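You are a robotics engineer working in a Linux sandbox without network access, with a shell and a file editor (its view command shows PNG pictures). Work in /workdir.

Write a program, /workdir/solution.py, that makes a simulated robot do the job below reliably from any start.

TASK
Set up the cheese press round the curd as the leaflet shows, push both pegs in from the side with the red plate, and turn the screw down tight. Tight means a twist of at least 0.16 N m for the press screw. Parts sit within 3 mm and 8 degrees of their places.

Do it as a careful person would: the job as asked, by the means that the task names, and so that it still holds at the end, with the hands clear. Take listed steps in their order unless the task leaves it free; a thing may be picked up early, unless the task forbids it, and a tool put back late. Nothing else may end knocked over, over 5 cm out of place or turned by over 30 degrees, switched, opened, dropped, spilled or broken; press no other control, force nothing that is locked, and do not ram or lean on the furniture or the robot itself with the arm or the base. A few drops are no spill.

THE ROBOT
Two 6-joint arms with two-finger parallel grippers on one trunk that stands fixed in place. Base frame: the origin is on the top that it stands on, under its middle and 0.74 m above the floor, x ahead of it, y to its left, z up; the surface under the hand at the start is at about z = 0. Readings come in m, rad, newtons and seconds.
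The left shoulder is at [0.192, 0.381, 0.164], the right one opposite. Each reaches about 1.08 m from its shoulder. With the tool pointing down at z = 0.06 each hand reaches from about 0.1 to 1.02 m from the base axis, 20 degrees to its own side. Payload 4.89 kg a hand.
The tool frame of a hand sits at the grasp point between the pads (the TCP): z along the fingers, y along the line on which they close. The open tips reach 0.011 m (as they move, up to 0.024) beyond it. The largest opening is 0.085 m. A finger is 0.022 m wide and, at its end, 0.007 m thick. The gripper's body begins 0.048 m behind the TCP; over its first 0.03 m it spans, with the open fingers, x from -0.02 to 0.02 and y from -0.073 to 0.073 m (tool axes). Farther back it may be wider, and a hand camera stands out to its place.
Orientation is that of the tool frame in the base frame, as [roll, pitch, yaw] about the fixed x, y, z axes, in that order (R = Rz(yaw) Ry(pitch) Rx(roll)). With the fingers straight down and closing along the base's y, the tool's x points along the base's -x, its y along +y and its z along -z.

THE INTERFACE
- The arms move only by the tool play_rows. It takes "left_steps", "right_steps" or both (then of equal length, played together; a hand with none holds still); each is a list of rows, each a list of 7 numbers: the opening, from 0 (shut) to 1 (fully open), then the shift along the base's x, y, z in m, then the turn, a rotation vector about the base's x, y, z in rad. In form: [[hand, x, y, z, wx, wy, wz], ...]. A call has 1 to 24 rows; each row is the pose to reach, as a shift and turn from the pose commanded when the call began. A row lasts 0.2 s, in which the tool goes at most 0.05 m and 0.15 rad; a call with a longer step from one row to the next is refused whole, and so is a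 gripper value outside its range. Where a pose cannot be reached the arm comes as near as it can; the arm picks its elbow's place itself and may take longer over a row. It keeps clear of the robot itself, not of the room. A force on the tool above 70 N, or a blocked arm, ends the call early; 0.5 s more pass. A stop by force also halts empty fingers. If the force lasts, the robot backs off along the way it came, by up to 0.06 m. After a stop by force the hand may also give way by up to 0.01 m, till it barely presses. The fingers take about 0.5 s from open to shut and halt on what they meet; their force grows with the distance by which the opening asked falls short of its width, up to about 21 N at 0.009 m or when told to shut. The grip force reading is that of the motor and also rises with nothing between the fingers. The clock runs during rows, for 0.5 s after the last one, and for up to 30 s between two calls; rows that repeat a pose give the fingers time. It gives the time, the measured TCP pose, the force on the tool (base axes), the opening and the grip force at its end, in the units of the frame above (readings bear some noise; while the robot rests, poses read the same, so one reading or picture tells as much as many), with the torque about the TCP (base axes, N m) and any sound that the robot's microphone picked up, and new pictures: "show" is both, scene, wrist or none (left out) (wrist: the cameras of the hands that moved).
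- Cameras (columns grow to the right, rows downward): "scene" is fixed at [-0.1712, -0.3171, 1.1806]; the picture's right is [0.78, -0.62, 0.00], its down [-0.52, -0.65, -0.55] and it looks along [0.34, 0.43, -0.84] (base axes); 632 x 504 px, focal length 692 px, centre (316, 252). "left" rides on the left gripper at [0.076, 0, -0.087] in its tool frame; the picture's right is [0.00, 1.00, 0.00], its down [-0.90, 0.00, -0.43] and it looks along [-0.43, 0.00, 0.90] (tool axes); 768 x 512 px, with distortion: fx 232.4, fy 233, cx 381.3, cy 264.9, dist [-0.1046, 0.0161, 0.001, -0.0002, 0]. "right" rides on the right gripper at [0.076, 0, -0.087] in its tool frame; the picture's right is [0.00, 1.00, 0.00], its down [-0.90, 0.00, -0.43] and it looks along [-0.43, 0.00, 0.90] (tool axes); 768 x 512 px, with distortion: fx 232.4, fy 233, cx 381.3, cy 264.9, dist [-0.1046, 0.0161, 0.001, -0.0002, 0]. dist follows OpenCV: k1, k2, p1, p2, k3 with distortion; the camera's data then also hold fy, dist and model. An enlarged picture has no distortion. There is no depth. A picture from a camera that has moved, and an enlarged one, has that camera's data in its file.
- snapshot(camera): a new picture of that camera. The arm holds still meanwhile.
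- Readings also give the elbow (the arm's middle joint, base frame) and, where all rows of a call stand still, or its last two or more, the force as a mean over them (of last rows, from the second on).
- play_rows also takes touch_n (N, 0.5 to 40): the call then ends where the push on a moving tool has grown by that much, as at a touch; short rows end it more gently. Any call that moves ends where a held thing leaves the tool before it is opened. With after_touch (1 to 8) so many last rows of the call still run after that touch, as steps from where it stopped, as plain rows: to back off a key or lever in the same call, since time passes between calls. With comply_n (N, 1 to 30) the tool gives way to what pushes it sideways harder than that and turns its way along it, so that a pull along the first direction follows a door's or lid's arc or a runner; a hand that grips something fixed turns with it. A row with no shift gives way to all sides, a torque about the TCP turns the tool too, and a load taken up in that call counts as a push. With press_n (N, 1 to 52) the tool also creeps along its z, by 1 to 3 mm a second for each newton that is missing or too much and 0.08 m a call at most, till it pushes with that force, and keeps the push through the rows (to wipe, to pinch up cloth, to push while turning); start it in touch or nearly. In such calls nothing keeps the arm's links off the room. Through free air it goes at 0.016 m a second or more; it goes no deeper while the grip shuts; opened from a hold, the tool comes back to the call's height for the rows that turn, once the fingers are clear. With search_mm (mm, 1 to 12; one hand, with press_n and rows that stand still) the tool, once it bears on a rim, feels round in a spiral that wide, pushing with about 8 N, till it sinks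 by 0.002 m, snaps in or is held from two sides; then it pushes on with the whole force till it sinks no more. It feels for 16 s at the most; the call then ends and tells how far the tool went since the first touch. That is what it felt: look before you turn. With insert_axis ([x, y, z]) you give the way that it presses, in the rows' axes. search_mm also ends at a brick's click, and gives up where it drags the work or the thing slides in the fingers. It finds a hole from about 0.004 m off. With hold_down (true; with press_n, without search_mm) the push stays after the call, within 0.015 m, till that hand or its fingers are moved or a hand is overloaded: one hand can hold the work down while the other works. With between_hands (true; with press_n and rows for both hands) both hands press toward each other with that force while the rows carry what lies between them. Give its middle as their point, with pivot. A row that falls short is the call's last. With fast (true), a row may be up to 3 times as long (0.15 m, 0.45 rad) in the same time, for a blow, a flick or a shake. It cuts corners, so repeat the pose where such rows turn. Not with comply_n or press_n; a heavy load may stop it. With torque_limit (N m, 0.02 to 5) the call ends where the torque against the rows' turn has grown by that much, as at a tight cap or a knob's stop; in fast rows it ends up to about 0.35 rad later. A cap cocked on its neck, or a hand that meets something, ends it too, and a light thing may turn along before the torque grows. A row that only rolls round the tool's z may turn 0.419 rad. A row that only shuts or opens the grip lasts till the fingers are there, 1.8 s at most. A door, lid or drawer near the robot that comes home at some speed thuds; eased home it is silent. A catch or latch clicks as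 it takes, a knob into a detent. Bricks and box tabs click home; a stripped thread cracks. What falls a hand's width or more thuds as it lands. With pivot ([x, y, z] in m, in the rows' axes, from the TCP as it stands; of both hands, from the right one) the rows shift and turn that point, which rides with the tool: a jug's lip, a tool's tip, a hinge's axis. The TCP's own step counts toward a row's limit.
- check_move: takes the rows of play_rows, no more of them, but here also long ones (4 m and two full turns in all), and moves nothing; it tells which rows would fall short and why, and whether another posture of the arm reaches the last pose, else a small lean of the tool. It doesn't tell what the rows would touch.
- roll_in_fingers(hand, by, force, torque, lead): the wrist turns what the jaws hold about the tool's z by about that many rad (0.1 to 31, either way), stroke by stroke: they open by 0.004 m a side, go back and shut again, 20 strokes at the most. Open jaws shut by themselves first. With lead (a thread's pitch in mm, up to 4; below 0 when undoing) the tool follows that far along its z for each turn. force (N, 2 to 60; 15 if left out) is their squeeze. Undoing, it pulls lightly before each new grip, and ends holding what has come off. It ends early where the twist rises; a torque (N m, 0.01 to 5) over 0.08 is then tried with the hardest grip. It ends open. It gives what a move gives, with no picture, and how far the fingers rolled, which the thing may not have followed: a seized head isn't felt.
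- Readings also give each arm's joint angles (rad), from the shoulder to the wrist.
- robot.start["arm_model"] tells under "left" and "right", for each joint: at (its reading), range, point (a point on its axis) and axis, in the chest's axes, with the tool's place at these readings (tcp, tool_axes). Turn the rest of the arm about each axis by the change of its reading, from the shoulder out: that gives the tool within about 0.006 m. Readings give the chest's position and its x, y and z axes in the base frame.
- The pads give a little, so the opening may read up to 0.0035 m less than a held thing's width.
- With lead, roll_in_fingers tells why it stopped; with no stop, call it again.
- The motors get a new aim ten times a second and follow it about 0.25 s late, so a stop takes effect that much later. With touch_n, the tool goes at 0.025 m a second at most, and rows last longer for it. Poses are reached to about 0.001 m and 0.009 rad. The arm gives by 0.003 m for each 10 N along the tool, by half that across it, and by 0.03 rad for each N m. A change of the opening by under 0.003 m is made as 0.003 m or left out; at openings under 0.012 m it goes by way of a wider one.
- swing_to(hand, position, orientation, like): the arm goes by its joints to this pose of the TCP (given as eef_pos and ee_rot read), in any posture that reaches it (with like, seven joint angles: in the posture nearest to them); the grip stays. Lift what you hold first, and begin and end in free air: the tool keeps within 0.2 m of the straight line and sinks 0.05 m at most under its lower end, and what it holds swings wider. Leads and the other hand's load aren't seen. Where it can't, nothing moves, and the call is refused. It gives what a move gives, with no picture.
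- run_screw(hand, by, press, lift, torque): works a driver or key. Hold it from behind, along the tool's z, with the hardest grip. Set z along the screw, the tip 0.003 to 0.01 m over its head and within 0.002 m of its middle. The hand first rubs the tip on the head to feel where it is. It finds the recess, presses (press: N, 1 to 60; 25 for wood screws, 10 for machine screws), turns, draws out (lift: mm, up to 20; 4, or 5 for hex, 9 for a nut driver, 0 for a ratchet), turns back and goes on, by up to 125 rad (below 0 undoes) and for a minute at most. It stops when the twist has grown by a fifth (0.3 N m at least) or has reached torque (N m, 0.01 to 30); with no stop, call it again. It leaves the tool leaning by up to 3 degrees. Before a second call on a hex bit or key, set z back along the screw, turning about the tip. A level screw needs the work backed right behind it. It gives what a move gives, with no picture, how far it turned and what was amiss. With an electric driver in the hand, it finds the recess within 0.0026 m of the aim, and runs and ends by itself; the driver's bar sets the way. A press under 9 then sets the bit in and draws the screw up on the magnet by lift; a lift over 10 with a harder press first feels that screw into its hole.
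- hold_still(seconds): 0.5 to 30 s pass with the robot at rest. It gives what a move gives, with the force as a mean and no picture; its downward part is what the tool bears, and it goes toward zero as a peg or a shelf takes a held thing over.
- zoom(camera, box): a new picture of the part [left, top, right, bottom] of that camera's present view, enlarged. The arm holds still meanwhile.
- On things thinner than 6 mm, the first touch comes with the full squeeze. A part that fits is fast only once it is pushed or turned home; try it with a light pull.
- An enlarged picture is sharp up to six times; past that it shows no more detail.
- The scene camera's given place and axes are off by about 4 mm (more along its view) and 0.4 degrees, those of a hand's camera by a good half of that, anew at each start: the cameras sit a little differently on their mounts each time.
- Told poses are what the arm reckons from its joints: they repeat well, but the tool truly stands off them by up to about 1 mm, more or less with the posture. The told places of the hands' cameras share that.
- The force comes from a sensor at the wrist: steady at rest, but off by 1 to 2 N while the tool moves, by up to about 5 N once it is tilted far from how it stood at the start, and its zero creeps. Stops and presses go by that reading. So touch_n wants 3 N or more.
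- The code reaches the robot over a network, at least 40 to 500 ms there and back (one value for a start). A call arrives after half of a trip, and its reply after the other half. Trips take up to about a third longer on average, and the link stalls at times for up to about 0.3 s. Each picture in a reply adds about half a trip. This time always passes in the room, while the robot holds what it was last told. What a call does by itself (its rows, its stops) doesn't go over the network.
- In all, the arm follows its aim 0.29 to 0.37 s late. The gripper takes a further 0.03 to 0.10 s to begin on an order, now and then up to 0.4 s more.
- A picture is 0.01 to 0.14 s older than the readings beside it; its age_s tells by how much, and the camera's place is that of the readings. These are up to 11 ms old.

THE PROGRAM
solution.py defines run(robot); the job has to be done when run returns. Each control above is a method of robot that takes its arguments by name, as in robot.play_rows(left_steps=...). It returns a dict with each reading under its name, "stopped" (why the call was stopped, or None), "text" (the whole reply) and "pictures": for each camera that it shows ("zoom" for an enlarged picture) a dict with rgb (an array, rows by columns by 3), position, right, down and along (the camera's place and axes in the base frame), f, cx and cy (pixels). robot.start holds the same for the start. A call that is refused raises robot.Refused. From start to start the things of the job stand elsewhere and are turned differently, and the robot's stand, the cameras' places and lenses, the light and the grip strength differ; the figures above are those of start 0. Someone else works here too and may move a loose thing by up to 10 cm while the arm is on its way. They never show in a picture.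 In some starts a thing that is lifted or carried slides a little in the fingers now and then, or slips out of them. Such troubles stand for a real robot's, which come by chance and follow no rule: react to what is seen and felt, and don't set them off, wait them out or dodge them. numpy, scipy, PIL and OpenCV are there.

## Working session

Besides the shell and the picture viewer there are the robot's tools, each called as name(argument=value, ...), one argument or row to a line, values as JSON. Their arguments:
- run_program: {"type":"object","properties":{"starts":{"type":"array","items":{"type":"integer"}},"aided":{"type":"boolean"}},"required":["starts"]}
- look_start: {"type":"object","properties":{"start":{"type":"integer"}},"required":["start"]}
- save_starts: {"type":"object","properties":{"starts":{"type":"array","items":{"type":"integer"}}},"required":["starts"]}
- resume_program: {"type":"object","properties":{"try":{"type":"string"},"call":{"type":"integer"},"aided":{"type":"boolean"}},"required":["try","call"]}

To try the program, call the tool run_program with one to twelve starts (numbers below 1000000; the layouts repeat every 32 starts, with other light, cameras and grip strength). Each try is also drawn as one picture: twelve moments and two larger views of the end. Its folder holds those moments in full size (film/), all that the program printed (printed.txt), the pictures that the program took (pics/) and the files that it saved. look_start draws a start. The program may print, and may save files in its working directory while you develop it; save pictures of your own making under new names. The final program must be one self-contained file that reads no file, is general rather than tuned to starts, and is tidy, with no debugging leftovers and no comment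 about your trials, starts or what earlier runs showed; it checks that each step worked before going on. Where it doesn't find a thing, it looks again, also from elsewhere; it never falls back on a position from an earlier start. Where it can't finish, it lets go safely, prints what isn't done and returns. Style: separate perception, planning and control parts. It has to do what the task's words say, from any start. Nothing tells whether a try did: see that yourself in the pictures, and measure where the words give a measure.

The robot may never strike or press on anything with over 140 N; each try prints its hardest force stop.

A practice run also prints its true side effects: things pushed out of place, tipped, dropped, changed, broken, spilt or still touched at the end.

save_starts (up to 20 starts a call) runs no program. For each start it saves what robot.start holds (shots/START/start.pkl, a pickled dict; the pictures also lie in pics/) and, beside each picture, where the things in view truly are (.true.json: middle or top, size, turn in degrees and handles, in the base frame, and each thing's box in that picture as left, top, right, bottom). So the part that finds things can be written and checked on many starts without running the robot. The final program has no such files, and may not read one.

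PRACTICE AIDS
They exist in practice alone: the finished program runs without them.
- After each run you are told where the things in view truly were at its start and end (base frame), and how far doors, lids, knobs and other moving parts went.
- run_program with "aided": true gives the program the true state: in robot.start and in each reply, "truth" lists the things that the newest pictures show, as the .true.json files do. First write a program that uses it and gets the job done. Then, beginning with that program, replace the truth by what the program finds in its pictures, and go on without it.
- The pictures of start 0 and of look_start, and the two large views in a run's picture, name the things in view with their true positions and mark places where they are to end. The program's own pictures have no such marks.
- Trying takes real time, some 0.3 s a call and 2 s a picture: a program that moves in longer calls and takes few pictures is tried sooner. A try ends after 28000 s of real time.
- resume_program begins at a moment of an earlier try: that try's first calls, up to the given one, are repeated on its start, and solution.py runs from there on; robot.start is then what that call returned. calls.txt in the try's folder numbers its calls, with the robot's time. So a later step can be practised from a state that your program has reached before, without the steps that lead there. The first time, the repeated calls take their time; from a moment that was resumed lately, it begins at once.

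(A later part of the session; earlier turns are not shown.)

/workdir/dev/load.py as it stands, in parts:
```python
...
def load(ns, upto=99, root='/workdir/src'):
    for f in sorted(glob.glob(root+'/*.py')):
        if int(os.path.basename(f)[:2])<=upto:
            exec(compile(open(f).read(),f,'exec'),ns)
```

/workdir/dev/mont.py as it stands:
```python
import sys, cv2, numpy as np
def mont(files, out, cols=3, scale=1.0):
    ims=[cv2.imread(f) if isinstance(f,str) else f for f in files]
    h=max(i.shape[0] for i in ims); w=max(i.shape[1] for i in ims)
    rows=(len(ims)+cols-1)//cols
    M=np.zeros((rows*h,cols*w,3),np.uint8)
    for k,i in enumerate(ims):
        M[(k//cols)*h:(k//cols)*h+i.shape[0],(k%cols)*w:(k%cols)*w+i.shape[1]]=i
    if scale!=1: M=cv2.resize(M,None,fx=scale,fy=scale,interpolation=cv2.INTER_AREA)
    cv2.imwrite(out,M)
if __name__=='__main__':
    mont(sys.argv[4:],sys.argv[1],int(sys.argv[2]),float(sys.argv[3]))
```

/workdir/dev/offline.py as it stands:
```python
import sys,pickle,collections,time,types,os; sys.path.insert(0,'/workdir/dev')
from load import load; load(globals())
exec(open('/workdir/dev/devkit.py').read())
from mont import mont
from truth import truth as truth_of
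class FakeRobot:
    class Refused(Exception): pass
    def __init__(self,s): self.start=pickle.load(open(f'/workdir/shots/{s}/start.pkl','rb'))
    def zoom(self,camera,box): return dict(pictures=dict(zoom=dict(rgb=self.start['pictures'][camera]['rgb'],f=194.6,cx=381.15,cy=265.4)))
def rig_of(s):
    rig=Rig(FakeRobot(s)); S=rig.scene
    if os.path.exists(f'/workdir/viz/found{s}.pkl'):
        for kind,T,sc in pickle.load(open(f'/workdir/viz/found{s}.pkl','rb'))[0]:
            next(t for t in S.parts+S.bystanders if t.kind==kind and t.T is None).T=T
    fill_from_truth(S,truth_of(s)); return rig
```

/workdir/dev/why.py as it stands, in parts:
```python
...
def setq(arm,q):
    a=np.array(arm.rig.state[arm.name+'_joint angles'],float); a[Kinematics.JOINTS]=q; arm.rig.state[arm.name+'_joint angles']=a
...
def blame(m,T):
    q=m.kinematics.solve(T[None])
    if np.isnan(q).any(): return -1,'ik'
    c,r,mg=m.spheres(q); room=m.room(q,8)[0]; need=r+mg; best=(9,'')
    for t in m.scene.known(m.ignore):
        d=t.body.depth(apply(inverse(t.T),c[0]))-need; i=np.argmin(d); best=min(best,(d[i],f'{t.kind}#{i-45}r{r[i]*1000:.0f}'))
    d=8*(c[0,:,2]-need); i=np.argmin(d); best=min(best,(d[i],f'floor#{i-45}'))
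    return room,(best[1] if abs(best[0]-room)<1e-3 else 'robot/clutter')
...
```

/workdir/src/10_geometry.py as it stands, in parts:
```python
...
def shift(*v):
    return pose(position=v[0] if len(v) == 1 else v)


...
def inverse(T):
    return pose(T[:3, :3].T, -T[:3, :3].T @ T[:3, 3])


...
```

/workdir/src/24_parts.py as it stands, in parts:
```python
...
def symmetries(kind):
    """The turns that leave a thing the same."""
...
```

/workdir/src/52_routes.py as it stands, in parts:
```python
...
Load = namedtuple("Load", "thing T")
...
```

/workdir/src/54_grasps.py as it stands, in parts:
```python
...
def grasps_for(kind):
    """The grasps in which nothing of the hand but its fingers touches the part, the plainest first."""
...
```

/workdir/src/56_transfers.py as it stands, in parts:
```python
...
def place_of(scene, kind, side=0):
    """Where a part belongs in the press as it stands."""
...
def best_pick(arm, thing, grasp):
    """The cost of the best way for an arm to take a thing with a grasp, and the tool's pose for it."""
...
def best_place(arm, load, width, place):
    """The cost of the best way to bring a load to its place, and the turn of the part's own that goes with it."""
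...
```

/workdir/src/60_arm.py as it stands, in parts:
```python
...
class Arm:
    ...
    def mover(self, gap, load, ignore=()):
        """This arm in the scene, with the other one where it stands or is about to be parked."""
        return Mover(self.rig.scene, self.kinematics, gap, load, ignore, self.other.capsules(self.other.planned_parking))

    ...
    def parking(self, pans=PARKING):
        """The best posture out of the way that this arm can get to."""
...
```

```bash
cd /workdir && cat dev/expkit.py dev/exp7.py dev/t.py dev/exp5.py dev/exp6.py dev/exp4.py
```

```text
SAVED=[]
def keep(v,name,things=()):
    n=len(SAVED); SAVED.append(pack(v,name=name,corr=v.camera.correction.copy(),things=[(k,T) for k,T in things]))
    pickle.dump(SAVED[-1],open(f'view{n:03d}.pkl','wb'))
    try: cv2.imwrite(f'ov{n:03d}_{name}.png',overlay(v,[(BODIES[k],T) for k,T in things],crop=False) if things else v.rgb[...,::-1])
    except Exception as e: print('ov',e)
def corners(body,T): return apply(T,np.array(list(itertools.product(*zip(body.low,body.high)))))
def park(arm):
    k=arm.kinematics
    p=k.to_polar(arm.joints)
    if p[0]<-0.6 and p[2]>0.3: return
    for pan in (-1.0,-1.4,-0.7):
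        q=k.from_polar(np.array([[pan,0.33,0.42,0,0,0]]))[0]
        if travel(arm,k.forward(q)): return
    print('cannot park',arm.name)
def viewpoint(target,dist,tilt,az,yaw,pitch=0.33):
    d=np.array([np.cos(az)*np.sin(tilt),np.sin(az)*np.sin(tilt),np.cos(tilt)])
    return frame(target+dist*d,-d,[np.cos(yaw),np.sin(yaw),0])@turn(X,-pitch)@inverse(CAMERA_MOUNT)
def resting(thing,xy=0.01):
    spin=0.2 if thing.kind in('base','post','beam','peg','screw') else 1e-4
    return Guess(thing.body,thing.T,[xy,xy,0.7*MM,0.004,0.004,spin],pivot=shift(*thing.middle[:2],thing.T[2,3]))
PADS=Body([Block((-0.011,0.04255,-0.027),(0.011,0.04915,0.0104),place=turn(Z,a)) for a in (0,np.pi)],spacing=1.5*MM)
def calibrate(rig,arm):
    S=rig.scene; base=S['base']; park(arm.other); vs=[]
    head=np.arctan2(*(base.middle-arm.kinematics.base)[1::-1])
    for dist,tilt,az,yaw in ((0.27,0.05,0,-1.57+1.5),(0.3,0.55,-1.6,-1.57),(0.27,0.05,0,-1.57-1.5),(0.3,0.55,1.6,-1.57)):
        if travel(arm,viewpoint(base.middle,dist,tilt,az+head,yaw+head)):
            vs.append(arm.look(corners(base.body,base.T),0.005))
            if len(vs) in (1,2): vs.append(arm.look(corners(PADS,arm.tool),0.003)); vs[-1].screens=[]
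            if len(vs)==2: pass
    pads=Guess(PADS,np.eye(4),[0.4*MM,0.1*MM,0.5*MM,0.002,0.002,0.002],pivot=np.eye(4),carrier=arm.name)
    g=resting(base); fit_edges([g,pads],vs,S.scenery([base]),spans=(6*MM,3*MM,1.5*MM,MM,0.6*MM),cameras=[arm.camera]); base.T=g.T
    print('cal',arm.name,len(vs),'sup %.2f %.2f'%(g.support,pads.support),fmt(g.T),np.round(arm.camera.correction[:3,3]*1000,2),np.round(rotvec_between(np.eye(4),arm.camera.correction)*1000,2),np.round(pads.moved*1000,2))
def st(arm,tag):
    s=arm.rig.state
    print(f"[{arm.rig.robot.n} {s['clock']:.1f}] {tag}: stop={s['stopped'] and s['stopped'][:90]} gap={arm.gap*1000:.1f} gf={s[arm.name+'_grasp_force']} F={s[arm.name+'_force']} M={s[arm.name+'_moment']} pos={np.round(arm.tool[:3,3]*1000,1)}",*[l for l in s['text'].split('\n') if not l.startswith(('left','right','chest','clock','truth','stopped'))][:3])
def tr(rig,name):
    r=rig.robot.snapshot(camera=rig.active.name); return [(t['centre'],t['yaw'],t['tilt']) for t in r.get('truth',[]) if NAMES.get(t['name'])==name.split()[0]]
def reseed(rig,things):
    for th in things:
        c=[t for t in rig.robot.truth if NAMES.get(t['name'])==th.kind]
        if not c or th.T is None: continue
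        t=min(c,key=lambda t:np.linalg.norm(t['centre']-th.middle)); d=t['centre']-th.middle
        if 0.005<np.linalg.norm(d[:2])<0.12 and abs(d[2])<0.01:
            print('  RESEED',th.name,np.round(d,3)); th.T=truth_pose(t)
def observe(arm,thing,tag):
    S=arm.rig.scene; v=arm.look(corners(thing.body,thing.T),0.008); reseed(arm.rig,[thing]); g=resting(thing)
    fit_edges([g],[v],S.scenery([thing])); print('  see',thing.name,'sup %.2f'%g.support,'moved',np.round(g.moved*1000,1)); thing.T=g.T
    keep(v,tag,[(thing.kind,g.T)]); return v
def held_guess(arm,k=1.0):
    return Guess(arm.load.thing.body,arm.load.T,np.array([2*MM,0.5*MM,1*MM,0.008,0.04,0.02])*k,pivot=shift(0,0,0.01),carrier=arm.name)
def inhand(arm,tag,targets=(),k=1.0,extra=None):
    S=arm.rig.scene; t=arm.load.thing; pts=[corners(t.body,arm.tool@arm.load.T)]+[corners(x.body,x.T) for x in targets]
    v=arm.look(np.vstack(pts) if extra is None else extra,0.004); reseed(arm.rig,targets); g=held_guess(arm,k); gs=[resting(x,0.003) for x in targets]
    fit_edges([g]+gs,[v],S.scenery([t]+list(targets)),spans=(4*MM,2*MM,MM))
    print('  held',t.name,'sup %.2f'%g.support,'moved',np.round(g.moved*1000,1),*[f"| {x.name} {h.support:.2f} {np.round(h.moved*1000,1)}" for x,h in zip(targets,gs)])
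    arm.load=Load(t,g.T)
    for x,h in zip(targets,gs): x.T=h.T
    keep(v,tag,[(t.kind,arm.tool@g.T)]+[(x.kind,x.T) for x in targets])
def pick(rig,thing,P):
    arm=P.arm; rig.active=arm; park(arm.other); G=P.grasp
    rel=inverse(thing.T)@P.tool
    arm.opening=G.gap; arm.grip(G.gap)
    assert travel(arm,P.tool@shift(0,0,-STANDOFF)),'no route'
    observe(arm,thing,thing.kind+'_pre')
    if distance(thing.T@rel,P.tool)>0.005:
        P=P._replace(tool=best_pick(arm,thing,G)[1]); rel=inverse(thing.T)@P.tool; travel(arm,P.tool@shift(0,0,-STANDOFF)); observe(arm,thing,thing.kind+'_pre')
    arm.go(thing.T@rel@shift(0,0,-0.03),0.4); observe(arm,thing,thing.kind+'_near')
    arm.go(thing.T@rel,0.3,touch_n=6); st(arm,'at grasp')
    T=inverse(arm.tool)@thing.T
    arm.grip(G.opening); st(arm,'shut')
    if thing.kind=='curd': arm.grip(G.opening); arm.grip(G.opening); st(arm,'shut')
    arm.load=Load(thing,T); thing.T=None
    arm.go(shift(0,0,0.06)@arm.aim,0.4); st(arm,'lifted')
    inhand(arm,thing.kind+'_held')
def aim_for(arm,place,sym,back):
    return shift(-back*place.way)@place.T@sym@inverse(arm.load.T)
def release(arm,play,back=STANDOFF):
    t=arm.load.thing; t.T=arm.tool@arm.load.T; arm.load=None
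    arm.grip(min(arm.gap+2*play,FULL_GAP)); st(arm,'opened'); arm.go(arm.aim@shift(0,0,-back),0.3)
def carry(rig,arm,targets,width):
    S=rig.scene; thing=arm.load.thing; place=place_of(S,thing)
    c,goal=best_place(arm,arm.load,width,place)
    if goal is None: print('NO PLACE'); goal=place.T
    sym=inverse(place.T)@goal
    assert travel(arm,aim_for(arm,place,sym,place.entry+0.02),0.7),'no route'
    inhand(arm,thing.kind+'_over',targets); place=place_of(S,thing)
    arm.go(aim_for(arm,place,sym,place.entry),0.3)
    inhand(arm,thing.kind+'_low',targets,0.5); place=place_of(S,thing)
    return place,sym
def off(arm,place,sym): 
    E=inverse(place.T@sym)@arm.tool@arm.load.T
    return f"off {np.round(E[:3,3]*1000,2)} rot {np.round(rotvec_between(np.eye(4),E)*1000,1)}"
def stack(rig,name,targets):
    S=rig.scene; thing=S[name]; P=plan_transfer(rig.arms if not hasattr(rig,'only') else [rig.only],thing,place_of(S,thing))[0]; arm=P.arm
    print('==',name,arm.name,'%.2f'%P.cost); pick(rig,thing,P)
    place,sym=carry(rig,arm,[S[t] for t in targets],P.grasp.width)
    arm.go(aim_for(arm,place,sym,place.entry-0.003),0.3); print('  ',off(arm,place,sym))
    arm.go(aim_for(arm,place,sym,-0.012),0.1,touch_n=4); st(arm,'down'); print('  ',off(arm,place,sym))
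    release(arm,place.play); observe(arm,thing,thing.kind+'_set'); print('   truth',tr(rig,name),'goal',np.round(apply(place.T,thing.body.middle),4))
POLAR=[(0.85,0.27,0.0),(0.5,0.38,0.1),(0.15,0.44,0.15),(0.15,0.2,0.0),(-0.45,0.4,0.15),(-0.75,0.17,0.0),(-1.35,0.24,0.0)]
def run(robot):
    rig=Rig(robot); fill_from_truth(rig.scene,[t for t in robot.start['truth'] if t['tilt']<45]); out=[]; truth={}
    arms=sorted(rig.arms,key=lambda a:-a.joints[0])
    for arm in arms:
        park(arm.other); k=arm.kinematics
        for pan,far,pitch in POLAR:
            T=k.forward(k.from_polar(np.array([[pan,far,0.42,0,0,pan]]))[0])@turn(Y,pitch)
            if not travel(arm,T): print('skip',arm.name,pan); continue
            r=robot.zoom(camera=arm.name,box=[96,0,672,384]); p=r['pictures']['zoom']
            for t in r['truth']: truth[(t['name'],tuple(t['centre']))]=t
            out.append(dict(arm=arm.name,picture=p,state={k:v for k,v in rig.state.items() if k not in('pictures','truth')}))
    pickle.dump((out,list(truth.values())),open('survey.pkl','wb'))
exec(open('/workdir/dev/surv.py').read())
W=[ALL[n] for n in ALL]+['post','peg','leaflet']
LO,HI=np.array([-0.08,-1.0]),np.array([0.74,0.85])
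for s in map(int,sys.argv[1:]):
    LOG=[]; DETAIL=[]
    rig,views,tr=survey_of(s); t0=time.time()
    def near(x): return min([(np.linalg.norm((apply(x.T,BODIES[x.kind].middle)-t['centre'])[:2])*1000,t.get('yaw',0),t.get('tilt',0)) for t in tr if ALL.get(t['name'])==x.kind]+[(999,0,0)])
    err=lambda x:near(x)[0]
    found=find_things(views,['base','hoop','dish','drainer','holder','saucer'],[],LO,HI,0.58); t1=time.time()
    found=calibrate_on(found,views); t2=time.time()
    LOG=[]; DETAIL=[]
    for least,kinds in ((0.55,['leaflet','beam','base']),(0.65,W),(0.52,W)):
        found+=find_things(views,[k for k in (Counter(W)-Counter(x.kind for x in found)).elements() if k in kinds],found,LO,HI,least)
    print('==',s,'  %.0f %.0f %.0f s'%(t1-t0,t2-t1,time.time()-t2),len(DETAIL),'missing',dict(Counter(W)-Counter(x.kind for x in found)))
    def f(x): return f"{x.kind} {x.score:.2f}/{err(x):.0f}"+(f" dyaw {(np.degrees(np.arctan2(x.T[1,0],x.T[0,0]))-near(x)[1]+180)%360-180:.0f} T{np.degrees(np.arccos(x.T[2,2])):.0f}:{near(x)[2]}" if x.kind in('post','base') else '')
    print('  found',*[f(x) for x in found if x.kind in('post','base','leaflet') or x.score<0.7 or 8<err(x)<999],sep=' | ')
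    print('  false',*{f(x)+str(np.round(x.T[:2,3],2)) for x in LOG if 12<err(x)<999 and x.score>0.5 and not any(x is y for y in found)},sep=' | ')
    print('  weak',*{f(x) for x in LOG if err(x)<12 and not any(y.kind==x.kind and distance(y.T@shift(BODIES[x.kind].middle),x.T@shift(BODIES[x.kind].middle))<0.02 for y in found)},sep=' | ')
    pickle.dump(([tuple(x) for x in found],[a.camera.correction for a in rig.arms]),open(f'/workdir/viz/found{s}.pkl','wb'))
def observe(arm,thing,tag):
    S=arm.rig.scene; v=arm.look(corners(thing.body,thing.T),0.008); gs=[]
    for k in range(4):
        T=thing.T@turn(Z,k*np.pi/12); piv=frame(apply(T,0.08*Z),T[:3,2],Z)
        g=Guess(thing.body,T,[1*MM,5*MM,5*MM,0.1,0.02,0.2],pivot=piv); fit_edges([g],[v],S.scenery([thing])); gs.append(g)
    g=max(gs,key=lambda g:g.support); print('  see',[round(g.support,2) for g in gs],np.round(g.moved*1000,1),fmt(g.T)); thing.T=g.T
    keep(v,tag,[(thing.kind,g.T)]); return v
def run(robot):
    rig=begin(robot,('015_start14',255)); S=rig.scene; L,R=rig.arms; rig.only=L; arm=L; rig.active=L
    thing=S['screw']; print(fmt(thing.T)); reseed(rig,[thing])
    P=plan_transfer([L],thing,place_of(S,thing))[0]; G=P.grasp
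    def tool_now():
        T=frame(thing.T[:3,3],thing.T[:3,2],Z)
        c=T@symmetries('screw')@G.T
        return c[np.argmin(c[:,2,2])]
    arm.grip(G.gap); assert travel(arm,tool_now()@shift(0,0,-STANDOFF))
    observe(arm,thing,'pre'); arm.go(tool_now()@shift(0,0,-0.05),0.4); observe(arm,thing,'pre')
    arm.go(tool_now()@shift(0,0,-0.02),0.4); observe(arm,thing,'near')
    arm.go(tool_now(),0.3,touch_n=6); st(arm,'at grasp'); T=inverse(arm.tool)@thing.T
    arm.grip(0); st(arm,'shut'); arm.load=Load(thing,T); thing.T=None
    arm.go(shift(0,0,0.06)@arm.aim,0.4); st(arm,'lifted'); inhand(arm,'held')
    place,sym=carry(rig,arm,[S['beam']],P.grasp.width)
    arm.go(aim_for(arm,place,sym,0.007),0.3); print('  ',off(arm,place,sym)); inhand(arm,'screw_at',[S['beam']],0.5)
    arm.go(aim_for(arm,place,sym,-0.02),0.1,touch_n=4); st(arm,'down'); print('  ',off(arm,place,sym)); inhand(arm,'screw_in',[S['beam']],0.5)
    rig.call('hold_still',seconds=.5)
def shot(rig,arm,thing,tag):
    v=arm.look(corners(thing.body,thing.T),0.03); keep(v,tag,[(thing.kind,thing.T)])
    print('   truth',[(t['name'][-6:],t['centre'],t['yaw'],t['tilt']) for t in rig.robot.truth if t['name'] in('press screw','pressure block','cross beam','follower')])
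def run(robot):
    rig=begin(robot,('018_start14',301)); S=rig.scene; L,R=rig.arms; rig.only=L; arm=L; rig.active=L
    thing=S['screw']
    for i in range(3):
        r=rig.call('roll_in_fingers',hand='left',by=25,force=15,torque=0.22,lead=1.75); st(arm,'rolled'); print({k:v for k,v in r.items() if not k.startswith(('left','right','chest','truth','text'))}); shot(rig,arm,thing,'rolled')
        if r['stopped'] or len(r['text'].split('\n'))>24: break
    arm.aim=arm.tool; arm.grip(0); rig.call('hold_still',seconds=.5); st(arm,'held')
    for k in range(3):
        arm.go(arm.aim@turn(Z,0.03),0.1); rig.call('hold_still',seconds=.5); st(arm,'twist')
    arm.grip(0.07); rig.call('hold_still',seconds=.5); st(arm,'open'); shot(rig,arm,thing,'end')
def peg(rig,name):
    S=rig.scene; thing=S[name]; P=plan_transfer([rig.only],thing,place_of(S,thing))[0]; arm=P.arm
    print('==',name,arm.name,'%.2f'%P.cost); pick(rig,thing,P)
    post=S['post '+name[-1]]
    place,sym=carry(rig,arm,[S['beam'],post],P.grasp.width)
    arm.go(aim_for(arm,place,sym,0.041),0.3); print('  ',off(arm,place,sym)); inhand(arm,'peg_at',[S['beam'],post],0.5)
    for d in (0.03,0.02,0.01,0.003,-0.004):
        arm.go(aim_for(arm,place,sym,d),0.1,touch_n=5); st(arm,'in'); print('  ',off(arm,place,sym))
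        if rig.state['stopped']: break
    inhand(arm,'peg_in',[S['beam'],post],0.5)
    release(arm,place.play); observe(arm,thing,thing.kind+'_set'); print('   truth',tr(rig,name),'goal',np.round(apply(place.T,thing.body.middle),4))
def run(robot):
    rig=begin(robot,('014_start14',229)); S=rig.scene; L,R=rig.arms; rig.only=L
    peg(rig,'peg 2')
    thing=S['screw']; P=plan_transfer([L],thing,place_of(S,thing))[0]; arm=L
    pick(rig,thing,P)
    place,sym=carry(rig,arm,[S['beam']],P.grasp.width)
    arm.go(aim_for(arm,place,sym,0.007),0.3); print('  ',off(arm,place,sym)); inhand(arm,'screw_at',[S['beam']],0.5)
    arm.go(aim_for(arm,place,sym,-0.02),0.1,touch_n=4); st(arm,'down'); print('  ',off(arm,place,sym)); inhand(arm,'screw_in',[S['beam']],0.5)
    rig.call('hold_still',seconds=.5)
```

View /workdir/start0/pics/000_scene.png

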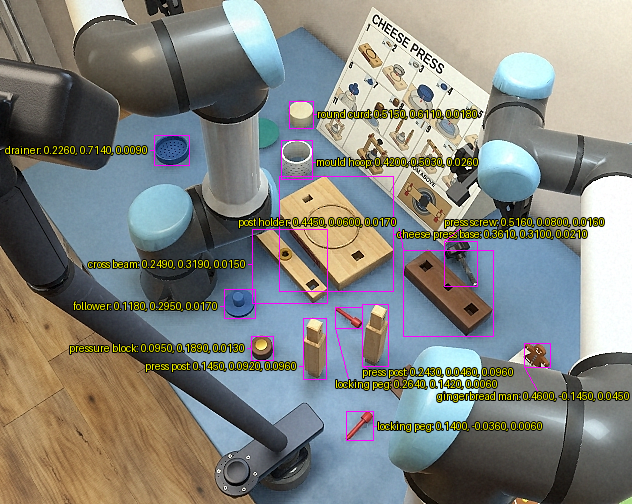

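```bash
cd /workdir && ls runs | tr '\n' ' '; ls runs/019_start14 runs/014_start14 | head -60; cat runs/014_start14/printed.txt | cut -c1-220 | head -70; ls viz
```

```text
002_start0 003_start13 004_start2 005_start2 006_start13 007_start18 008_start14 009_start14 010_start14 011_start14 012_start14 013_start14 014_start14 015_start14 016_start14 017_start14 018_start14 019_start14 020_start9 021_start15 021_start9 022_start1 022_start12 022_start15 022_start16 022_start17 022_start18 022_start19 022_start2 022_start4 022_start6 022_start7 022_start9 runs/014_start14:
calls.txt
ck183.pkl
ck184.pkl
ck185.pkl
ck186.pkl
ck187.pkl
ck188.pkl
ck189.pkl
ck190.pkl
ck191.pkl
ck192.pkl
ck193.pkl
ck194.pkl
ck195.pkl
ck196.pkl
ck197.pkl
ck198.pkl
ck199.pkl
ck200.pkl
ck201.pkl
ck202.pkl
ck203.pkl
ck204.pkl
ck205.pkl
ck206.pkl
ck207.pkl
ck208.pkl
ck209.pkl
ck210.pkl
ck211.pkl
ck212.pkl
ck213.pkl
ck214.pkl
ck215.pkl
ck216.pkl
ck217.pkl
ck218.pkl
ck219.pkl
ck220.pkl
ck221.pkl
ck222.pkl
ck223.pkl
ck224.pkl
ck225.pkl
ck226.pkl
ck227.pkl
ck228.pkl
ck229.pkl
ck230.pkl
ck231.pkl
ck232.pkl
ck233.pkl
ck234.pkl
ck235.pkl
ck236.pkl
ck237.pkl
ck238.pkl
ck239.pkl
ck240.pkl
== beam left 1.15
  see beam sup 0.92 moved [ 0.1 -0.8  0.7 -1.3  1.1  1.8]
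  see beam sup 0.93 moved [-0.   0.4 -0.1 -0.8  0.5  0.4]
[189 288.4] at grasp: stop=None gap=56.5 gf=0.1 F=[-0.8, 0.4, -0.2] M=[-0.06, -0.12, 0.01] pos=[122.7 173.9  27.6]
[190 290.2] shut: stop=None gap=36.0 gf=35.2 F=[-2.5, 2.7, 3.9] M=[-0.14, -0.23, 0.07] pos=[122.7 173.9  27.8]
[191 292.0] lifted: stop=None gap=36.0 gf=34.7 F=[-1.0, 0.3, -1.9] M=[-0.06, -0.15, -0.01] pos=[122.9 174.   88. ]
  held beam sup 0.94 moved [ 0.2  0.4  0.5 -1.7  0.1  5.1]
  held beam sup 0.95 moved [ 0.   0.1  0.  -4.1 -1.4 -1.7] | post 1 0.64 [-0.2  1.8 -0.1 -0.6 -0.1 28.4] | post 2 0.00 [0. 0. 0. 0. 0. 0.]
  held beam sup 0.94 moved [ 0.1 -0.  -0.1 -0.  -0.6 -0.1] | post 1 0.64 [  1.5   1.   -0.1  -0.3   0.5 -19.6] | post 2 0.00 [0. 0. 0. 0. 0. 0.]
   off [-0.54  0.08 51.21] rot [ 4.5 -1.1 -0.8]
[199 306.0] down: stop=stopped in row 14 (left hand): the force on the tool changed by as much as was asked; the  gap=36.0 gf=34.5 F=[-0.6, 0.0, 1.5] M=[-0.01, -0.07, 0.01] pos=[336.5 224.7 181.9]
   off [-0.11  0.37 -1.49] rot [ 2.5 -1.1 -0.8]
[200 307.6] opened: stop=None gap=47.5 gf=0.1 F=[-1.0, 0.2, 0.9] M=[-0.05, -0.13, 0.01] pos=[336.5 224.7 181.9]
  see beam sup 0.94 moved [ 0.3  0.2 -0.1  0.1  0.1 -0.2]
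   truth [([0.337, 0.225, 0.169], -87.0, 0)] goal [0.3362 0.2248 0.17  ]
== peg 1 left 2.53
  see peg 1 sup 0.96 moved [ 0.1  0.1  0.3 -0.1 -0.7  6.6]
  see peg 1 sup 0.95 moved [-0.1 -0.2  0.2 -0.1 -0.8 -0.1]
[209 321.7] at grasp: stop=None gap=31.7 gf=0.0 F=[-0.4, 0.3, 0.1] M=[-0.06, -0.05, 0.0] pos=[ 363.7 -138.1   28.5]
[210 323.3] shut: stop=None gap=15.5 gf=35.5 F=[-1.0, 0.1, 0.2] M=[-0.03, -0.12, 0.01] pos=[ 363.7 -138.2   28.6]
[211 325.1] lifted: stop=None gap=15.5 gf=34.8 F=[0.0, 0.5, -0.3] M=[-0.08, 0.0, -0.02] pos=[ 363.6 -137.9   88. ]
  held peg 1 sup 0.95 moved [-0.5  0.   0.4 -0.1 -4.3  1.7]
  held peg 1 sup 0.93 moved [ 0.1 -0.1  0.1  0.3 -6.2  3.4] | beam 0.89 [-1.3 -0.4  0.4 -0.   0.9  4.1] | post 1 0.67 [-1.4 -2.8 -0.1  0.9 -0.8  4.2]
  held peg 1 sup 0.94 moved [-0.2 -0.   0.1  0.   1.3 -1.4] | beam 0.92 [ 0.2  0.5  0.3 -0.3  0.2 -0.1] | post 1 0.84 [ 0.5 -0.1 -0.7 -3.9 -4.4 -2. ]
   off [-0.08  0.59 41.68] rot [ 3.5 -0.2  2.1]
  held peg 1 sup 0.93 moved [ 0.  -0.   0.1  0.1 -5.  -1.7] | beam 0.90 [-0.1  0.2  0.1 -0.3  0.6  0.2] | post 1 0.88 [ 0.5 -0.1 -0.3 -0.4 -1.1 -7.6]
[220 339.7] in: stop=None gap=15.5 gf=34.4 F=[-1.0, 0.1, -1.3] M=[-0.06, -0.07, 0.0] pos=[272.6 311.  204.1]
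   off [-0.25 -0.54 30.47] rot [-2.4  0.6  6.3]
[221 341.3] in: stop=None gap=15.5 gf=35.0 F=[-1.0, -0.4, -1.8] M=[-0.04, 0.13, -0.03] pos=[282.2 311.5 204.1]
   off [-0.37 -0.66 20.9 ] rot [-4.4  0.6  6.4]
[222 342.9] in: stop=None gap=15.5 gf=34.7 F=[-1.3, 1.2, -1.5] M=[-0.19, -0.01, 0.0] pos=[293.1 311.8 203.6]
   off [-0.3  -0.83  9.87] rot [1.6 0.5 3.2]
[223 344.2] in: stop=None gap=15.5 gf=35.2 F=[-2.6, 0.4, -2.8] M=[-0.09, 0.04, 0.0] pos=[299.5 311.7 204. ]
   off [ 0.05 -0.77  3.61] rot [-4.4  0.5  3.4]
[224 345.6] in: stop=None gap=15.5 gf=35.2 F=[-2.3, -0.2, -0.9] M=[0.03, -0.22, 0.0] pos=[306.1 312.  203.8]
   off [ 0.07 -0.64 -3.12] rot [ 1.6 -0.4  3.3]
  held peg 1 sup 0.81 moved [-0.1 -0.  -0.   0.1  2.8 -0.1] | beam 0.84 [  2.5   0.3   0.6   0.1   6.1 -24.1] | post 1 0.76 [ 0.8 -0.2 -0.1 -0.   3.3 -5.5]
[226 347.8] opened: stop=None gap=23.8 gf=0.1 F=[-1.3, -0.1, 0.0] M=[0.0, -0.18, 0.0] pos=[306.8 312.4 204.7]
  see peg 1 sup 0.93 moved [ -3.9   0.   -0.3  -0.    0.8 -15.2]
   truth [([0.329, 0.313, 0.182], -88.0, 11), ([0.553, -0.17, 0.006], -63.0, 13)] goal [0.3294 0.3125 0.1843]
== peg 2 left 2.87
  see peg 2 sup 0.95 moved [ 0.5 -0.6  0.4 -0.2  0.3 18.2]
  see peg 2 sup 0.95 moved [-0.4  0.   0.  -0.5  0.9 -1.2]
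[235 360.5] at grasp: stop=None gap=31.7 gf=0.1 F=[-0.4, 1.1, 0.4] M=[-0.17, -0.06, 0.02] pos=[ 530.9 -182.3   28.3]
[236 362.3] shut: stop=None gap=15.5 gf=34.9 F=[-0.6, 0.8, 0.8] M=[-0.13, -0.07, 0.02] pos=[ 530.9 -182.3   28.4]
[237 364.1] lifted: stop=None gap=15.5 gf=34.8 F=[-0.3, 0.2, -0.3] M=[-0.05, -0.01, 0.0] pos=[ 530.8 -182.    88.2]
  held peg 2 sup 0.90 moved [ 0.1  0.   0.4 -0.1 -7.3  3.4]
travel stopped stopped in row 10 (left hand): the held thing left the tool; the commanded pose is now the measured one
  held peg 2 sup 0.40 moved [ -1.3   0.1  -0.4  -0.1 -45.2  -4.9] | beam 0.83 [ 1.1 -3.8 -0.4  1.4  0.2 27.6] | post 2 0.93 [  1.2   0.4   0.    0.4  -0.8 -27. ]
  held peg 2 sup 0.43 moved [-0.1  0.  -0.  -0.  -2.2 -0.3] | beam 0.83 [-2.4  1.3 -0.2 -0.2  0.4  2.5] | post 2 0.78 [-0.1 -0.3 -0.   0.3 -0.3  2.6]
   off [ 0.23  0.16 41.09] rot [ 0.1 -0.7  0.1]
  held peg 2 sup 0.26 moved [ -0.4  -0.   -0.1  -0.  -11.    0. ] | beam 0.84 [ 0.1  0.2 -0.3 -1.   0.3 -4.7] | post 2 0.80 [-0.1  0.1 -0.   0.2 -0.1  3.2]
[245 376.0] in: stop=None gap=0.0 gf=28.1 F=[-1.6, 0.9, 0.4] M=[-0.12, -0.21, 0.07] pos=[277.9 138.8 202.2]
   off [3.90e-01 1.00e-02 3.01e+01] rot [2.4 1.8 4. ]
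[246 377.6] in: stop=None gap=0.0 gf=28.4 F=[-1.3, 1.3, 0.5] M=[-0.16, -0.15, 0.06] pos=[287.3 139.7 202.1]
   off [-0.15  0.04 20.68] rot [2.4 1.8 4. ]
[247 379.2] in: stop=None gap=0.0 gf=28.1 F=[-0.9, 0.6, 0.4] M=[-0.07, -0.11, 0.03] pos=[298.3 140.  202.2]
   off [-0.    0.09  9.67] rot [2.4 1.8 4. ]
[248 380.6] in: stop=None gap=0.0 gf=28.6 F=[-0.6, 0.7, 1.0] M=[-0.05, -0.07, 0.04] pos=[304.7 140.5 202.4]
   off [-0.19  0.34  3.26] rot [2.4 1.8 4. ]
[249 381.9] in: stop=None gap=0.0 gf=28.4 F=[-1.6, 0.4, 0.2] M=[-0.05, -0.2, 0.07] pos=[311.9 140.8 202. ]
   off [-0.31 -0.05 -3.95] rot [2.4 1.8 4. ]
  held peg 2 sup 0.00 moved [0. 0. 0. 0. 0. 0.] | beam 0.91 [ 0.2  1.1 -0.6 -1.9  2.4 -3.9] | post 2 0.83 [-0.7  0.1 -0.  -0.3 -0.1 -4.7]
[251 383.9] opened: stop=None gap=7.9 gf=0.0 F=[-1.5, 0.7, 0.2] M=[-0.09, -0.2, 0.06] pos=[311.9 140.7 202. ]
  see peg 2 sup 0.25 moved [ 3.500e+00  2.500e+00 -0.000e+00  0.000e+00 -1.000e-01  1.195e+02]
   truth [([0.329, 0.313, 0.182], -88.0, 11), ([0.516, -0.096, 0.007], 153.0, 17)] goal [0.3363 0.1367 0.1836]
a.png
b.png
c.png
found1.pkl
found12.pkl
found15.pkl
found16.pkl
found17.pkl
found18.pkl
found19.pkl
found2.pkl
found4.pkl
found6.pkl
found7.pkl
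found9.pkl
m1.png
m2.png
m3.png
map1.pkl
map15.pkl
map17.pkl
map18.pkl
```

```bash
cd /workdir && cat > /tmp/d.py <<'EOF'
__name__='x'
exec(open('/workdir/dev/why.py').read())
import pickle
for s in range(20):
    st=pickle.load(open(f'/workdir/shots/{s}/start.pkl','rb')); print(s,np.round(st['left_joint angles'],2)[[0,6]],np.round(st['left_eef_pos'],2),np.round(st['right_joint angles'],2)[[0,6]],np.round(st['right_eef_pos'],2))
print(st['arm_model']['left']['range'])
for s in (0,3,5):
    rig=rig_of(s); S=rig.scene
    for arm in rig.arms: setq(arm,arm.parking())
    d=S.parts[1]; d.T=place_of(S,'dish').T; d.fitted=True
    th=S.parts[2]; pl=place_of(S,'drainer')
    for g in grasps_for('drainer')[:6]:
        for arm in rig.arms:
            c,tool=best_pick(arm,th,g); c2,tn=best_place(arm,Load(th,inverse(g.T)),g.width,pl)
            T=pl.T@tn@g.T
            print(s,arm.name,'%.2f gap %.0f pick %.2f place %.2f'%(g.cost,g.gap*1000,c,c2),blame(arm.mover(g.width+2*pl.play,None,[th]),T))
EOF
OMP_NUM_THREADS=1 python /tmp/d.py
```

```text
0 [-1.29 -1.29] [0.3  0.78 0.28] [0.64 0.64] [0.47 0.06 0.27]
1 [0.26 0.26] [0.54 0.16 0.3 ] [-0.19 -0.19] [ 0.64 -0.4   0.27]
2 [0.22 0.22] [0.53 0.18 0.31] [-0.09 -0.09] [ 0.56 -0.33  0.29]
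3 [-1.26 -1.26] [0.32 0.79 0.36] [0.6 0.6] [0.47 0.03 0.27]
4 [0.19 0.19] [0.58 0.18 0.33] [0.04 0.04] [ 0.49 -0.27  0.36]
5 [0.69 0.69] [ 0.39 -0.02  0.35] [-0.55 -0.55] [ 0.57 -0.57  0.29]
6 [0.25 0.25] [0.54 0.16 0.36] [-0.01 -0.01] [ 0.6  -0.29  0.36]
7 [0.09 0.09] [0.59 0.24 0.33] [0.07 0.07] [ 0.5  -0.25  0.36]
8 [0.62 0.62] [ 0.47 -0.04  0.28] [-0.55 -0.55] [ 0.5  -0.54  0.33]
9 [0.29 0.29] [0.54 0.14 0.33] [-0.08 -0.08] [ 0.56 -0.33  0.26]
10 [0.06 0.06] [0.59 0.25 0.29] [-0.03 -0.03] [ 0.53 -0.3   0.28]
11 [0.13 0.13] [0.51 0.23 0.32] [-0.19 -0.19] [ 0.63 -0.39  0.33]
12 [0.42 0.42] [0.56 0.05 0.33] [-0.44 -0.44] [ 0.58 -0.52  0.27]
13 [-0.44 -0.44] [0.46 0.46 0.34] [0.56 0.56] [ 0.47 -0.    0.29]
14 [-0.62 -0.62] [0.41 0.5  0.32] [0.69 0.69] [0.47 0.09 0.27]
15 [0.56 0.56] [0.47 0.   0.3 ] [-0.5 -0.5] [ 0.36 -0.43  0.27]
16 [0.18 0.17] [0.62 0.18 0.28] [0.01 0.01] [ 0.66 -0.28  0.26]
17 [0.48 0.48] [0.56 0.   0.34] [-0.24 -0.24] [ 0.51 -0.39  0.26]
18 [-0.7 -0.7] [0.43 0.56 0.37] [0.6 0.6] [0.47 0.02 0.29]
19 [-0.66 -0.66] [0.36 0.49 0.27] [0.7 0.7] [0.39 0.03 0.35]
[[-2.96706, 2.96706], [-1.65806, 1.95477], [0.0, 0.0], [0.03491, 2.86234], [-1.15192, 4.76475], [-2.96706, 2.96706], [-3.05433, 3.05433]]
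0 left 0.00 gap 85 pick 0.00 place 1.25 (np.float64(0.0010689143789607584), 'dish#81r3')
0 right 0.00 gap 85 pick inf place 1.25 (np.float64(0.0010689143789606847), 'dish#87r3')
0 left 0.50 gap 82 pick 0.00 place 1.25 (np.float64(0.0010689143789607584), 'dish#81r3')
0 right 0.50 gap 82 pick inf place 1.25 (np.float64(0.0010689143789606847), 'dish#87r3')
0 left 0.86 gap 85 pick 0.03 place 1.44 (np.float64(0.0003480487560387239), 'dish#69r3')
0 right 0.86 gap 85 pick inf place 1.44 (np.float64(0.00034804875603862504), 'dish#99r3')
0 left 0.86 gap 85 pick 0.03 place 1.45 (np.float64(0.00034804875603875515), 'dish#81r3')
0 right 0.86 gap 85 pick inf place 1.44 (np.float64(0.0003480487560385496), 'dish#81r3')
0 left 1.12 gap 85 pick 0.11 place 1.52 (np.float64(0.0003686033063108789), 'dish#99r3')
0 right 1.12 gap 85 pick inf place 1.54 (np.float64(0.0003686033063106924), 'dish#69r3')
0 left 1.12 gap 85 pick 0.13 place 1.53 (np.float64(0.0003686033063108659), 'dish#87r3')
0 right 1.12 gap 85 pick inf place 1.52 (np.float64(0.00036860330631067854), 'dish#87r3')
3 left 0.00 gap 85 pick 0.00 place 1.25 (np.float64(0.0010689143789607862), 'dish#87r3')
3 right 0.00 gap 85 pick inf place 1.25 (np.float64(0.0010689143789607723), 'dish#81r3')
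3 left 0.50 gap 82 pick 0.00 place 1.25 (np.float64(0.0010689143789607862), 'dish#87r3')
3 right 0.50 gap 82 pick inf place 1.25 (np.float64(0.0010689143789607723), 'dish#81r3')
3 left 0.86 gap 85 pick 0.03 place 1.44 (np.float64(0.000348048756038717), 'dish#69r3')
3 right 0.86 gap 85 pick inf place 1.44 (np.float64(0.0003480487560385947), 'dish#99r3')
3 left 0.86 gap 85 pick 0.06 place 1.44 (np.float64(0.0003480487560387491), 'dish#87r3')
3 right 0.86 gap 85 pick inf place 1.44 (np.float64(0.0003480487560386363), 'dish#87r3')
3 left 1.12 gap 85 pick 0.11 place 1.52 (np.float64(0.0003686033063108442), 'dish#99r3')
3 right 1.12 gap 85 pick inf place 1.54 (np.float64(0.00036860330631062563), 'dish#99r3')
3 left 1.12 gap 85 pick 0.15 place 1.54 (np.float64(0.000368603306310826), 'dish#87r3')
3 right 1.12 gap 85 pick inf place 1.52 (np.float64(0.00036860330631087457), 'dish#87r3')
5 left 0.00 gap 85 pick inf place 1.25 (np.float64(0.001068914378960715), 'dish#87r3')
5 right 0.00 gap 85 pick inf place 1.25 (np.float64(0.001068914378960787), 'dish#69r3')
5 left 0.50 gap 82 pick inf place 1.25 (np.float64(0.001068914378960715), 'dish#87r3')
5 right 0.50 gap 82 pick inf place 1.25 (np.float64(0.001068914378960787), 'dish#69r3')
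5 left 0.86 gap 85 pick inf place 1.44 (np.float64(0.000348048756038573), 'dish#99r3')
5 right 0.86 gap 85 pick inf place 1.44 (np.float64(0.00034804875603863805), 'dish#99r3')
5 left 0.86 gap 85 pick inf place 1.44 (np.float64(0.0003480487560387586), 'dish#87r3')
5 right 0.86 gap 85 pick inf place 1.44 (np.float64(0.00034804875603864065), 'dish#81r3')
5 left 1.12 gap 85 pick 0.12 place 1.52 (np.float64(0.00036860330631071064), 'dish#69r3')
5 right 1.12 gap 85 pick inf place 1.52 (np.float64(0.0003686033063107462), 'dish#99r3')
5 left 1.12 gap 85 pick 0.50 place 1.52 (np.float64(0.0003686033063107757), 'dish#81r3')
5 right 1.12 gap 85 pick 0.30 place 1.54 (np.float64(0.00036860330631080865), 'dish#81r3')
```

```bash
cd /workdir && ls runs/002_start0 runs/002_start0/pics runs/003_start13/pics | head -60
```

```text
runs/002_start0:
calls.txt
film
film.png
pics
printed.txt
solution.py

runs/002_start0/pics:
000_left.json
000_left.png
000_right.json
000_right.png
000_scene.json
000_scene.png
001_zoom.json
001_zoom.png
002_zoom.json
002_zoom.png
003_zoom.json
003_zoom.png
004_zoom.json
004_zoom.png
005_zoom.json
005_zoom.png
006_zoom.json
006_zoom.png
007_zoom.json
007_zoom.png

runs/003_start13/pics:
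000_left.json
000_left.png
000_right.json
000_right.png
000_scene.json
000_scene.png
005_zoom.json
005_zoom.png
007_zoom.json
007_zoom.png
010_zoom.json
010_zoom.png
013_zoom.json
013_zoom.png
016_zoom.json
016_zoom.png
018_zoom.json
018_zoom.png
022_zoom.json
022_zoom.png
024_zoom.json
024_zoom.png
028_zoom.json
028_zoom.png
030_zoom.json
030_zoom.png
034_zoom.json
034_zoom.png
036_zoom.json
```

```bash
cd /workdir && cat > /tmp/d.py <<'EOF'
__name__='x'
exec(open('/workdir/dev/why.py').read())
for s in range(20):
    rig=rig_of(s); S=rig.scene
    for arm in rig.arms: setq(arm,arm.parking())
    d=S.parts[1]; d.T=place_of(S,'dish').T; d.fitted=True
    th=S.parts[2]; pl=place_of(S,'drainer'); g=grasps_for('drainer')[0]; out=[]
    if th.T is None: continue
    for arm in rig.arms:
        tools=th.T@symmetries('drainer')@g.T
        m=arm.mover(g.gap,None,[th])
        out.append((arm.name,'%.2f'%best_pick(arm,th,g)[0],max(min((round(r*1000,1),w) for r,w in (blame(m,t@shift(0,0,-b)) for b in (0,0.03,0.075))) for t in tools)))
    print(s,np.round(th.middle,3),out)
EOF
OMP_NUM_THREADS=1 python /tmp/d.py | sed 's/np.float64//g'; python dev/mont.py viz/a.png 4 0.5 runs/002_start0/pics/00[1-7]_zoom.png
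```

```text
0 [0.226 0.714 0.009] [('left', '0.00', ((70.6), 'robot/clutter')), ('right', 'inf', (-1000, 'ik'))]
1 [0.223 0.345 0.011] [('left', 'inf', (-1000, 'ik')), ('right', 'inf', ((-96.1), 'robot/clutter'))]
2 [0.322 0.473 0.007] [('left', '0.00', ((34.2), 'robot/clutter')), ('right', 'inf', (-1000, 'ik'))]
3 [0.144 0.682 0.009] [('left', '0.00', ((41.1), 'robot/clutter')), ('right', 'inf', (-1000, 'ik'))]
4 [0.256 0.383 0.01 ] [('left', 'inf', (-1000, 'ik')), ('right', 'inf', ((-59.6), 'robot/clutter'))]
5 [0.116 0.274 0.009] [('left', 'inf', (-1000, 'ik')), ('right', 'inf', ((-57.1), 'robot/clutter'))]
6 [0.249 0.361 0.01 ] [('left', 'inf', (-1000, 'ik')), ('right', 'inf', ((-66.5), 'robot/clutter'))]
7 [0.163 0.253 0.01 ] [('left', 'inf', (-1000, 'ik')), ('right', 'inf', ((-54.4), 'robot/clutter'))]
8 [ 0.122 -0.066  0.009] [('left', '0.01', ((30.6), 'follower#69r3')), ('right', '0.02', ((31.7), 'robot/clutter'))]
9 [0.262 0.441 0.008] [('left', 'inf', (-1000, 'ik')), ('right', 'inf', ((-67.5), 'robot/clutter'))]
10 [0.203 0.355 0.009] [('left', 'inf', (-1000, 'ik')), ('right', 'inf', ((-105.1), 'robot/clutter'))]
11 [0.209 0.448 0.009] [('left', 'inf', (-1000, 'ik')), ('right', 'inf', ((-108.2), 'robot/clutter'))]
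12 [0.282 0.391 0.007] [('left', 'inf', (-1000, 'ik')), ('right', 'inf', ((-41.0), 'robot/clutter'))]
13 [0.221 0.316 0.009] [('left', 'inf', (-1000, 'ik')), ('right', 'inf', ((-94.1), 'robot/clutter'))]
14 [0.276 0.573 0.009] [('left', '0.00', ((32.2), 'robot/clutter')), ('right', 'inf', (-1000, 'ik'))]
15 [0.331 0.282 0.008] [('left', '0.00', ((63.8), 'robot/clutter')), ('right', '0.05', ((12.3), 'robot/clutter'))]
16 [0.231 0.363 0.008] [('left', 'inf', (-1000, 'ik')), ('right', 'inf', ((-80.9), 'robot/clutter'))]
17 [0.276 0.281 0.008] [('left', '0.00', ((25.8), 'robot/clutter')), ('right', 'inf', ((-30.6), 'robot/clutter'))]
18 [0.279 0.475 0.01 ] [('left', 'inf', (-1000, 'ik')), ('right', 'inf', (-1000, 'ik'))]
19 [0.122 0.623 0.01 ] [('left', 'inf', (-1000, 'ik')), ('right', 'inf', (-1000, 'ik'))]
```

View /workdir/viz/a.png

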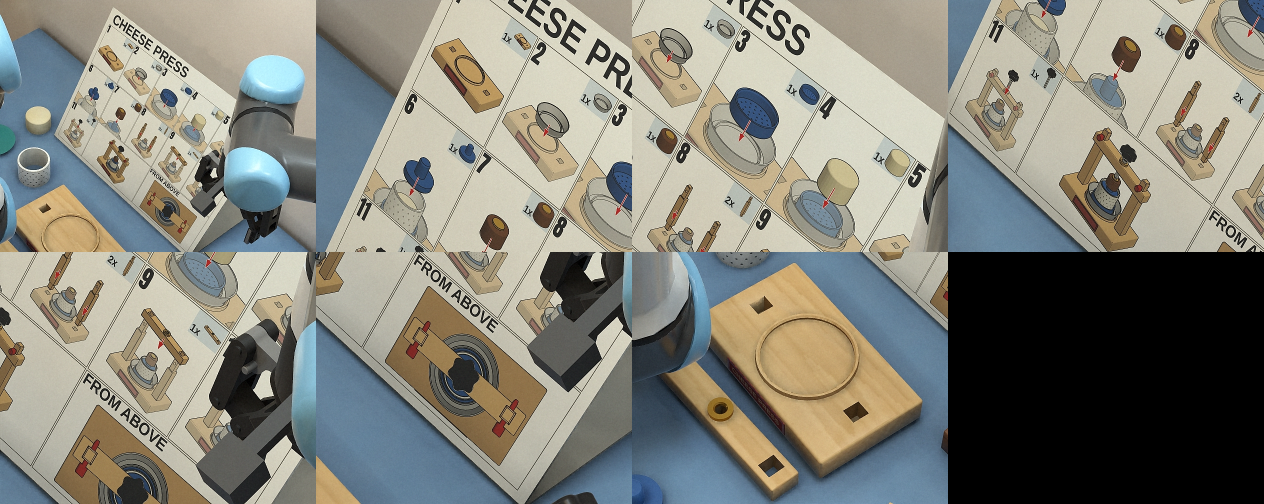

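```bash
cd /workdir && python - <<'EOF'
import cv2,numpy as np
im=cv2.imread('runs/002_start0/pics/006_zoom.png'); print(im.shape)
src=np.float32([[237,100],[462,283],[367,445],[142,250]])
W,H=1180,680
M=cv2.getPerspectiveTransform(src,np.float32([[0,0],[W,0],[W,H],[0,H]])+20)
cv2.imwrite('viz/a.png',cv2.warpPerspective(im,M,(W+40,H+40),flags=cv2.INTER_CUBIC))
EOF
```

```text
(504, 632, 3)
```

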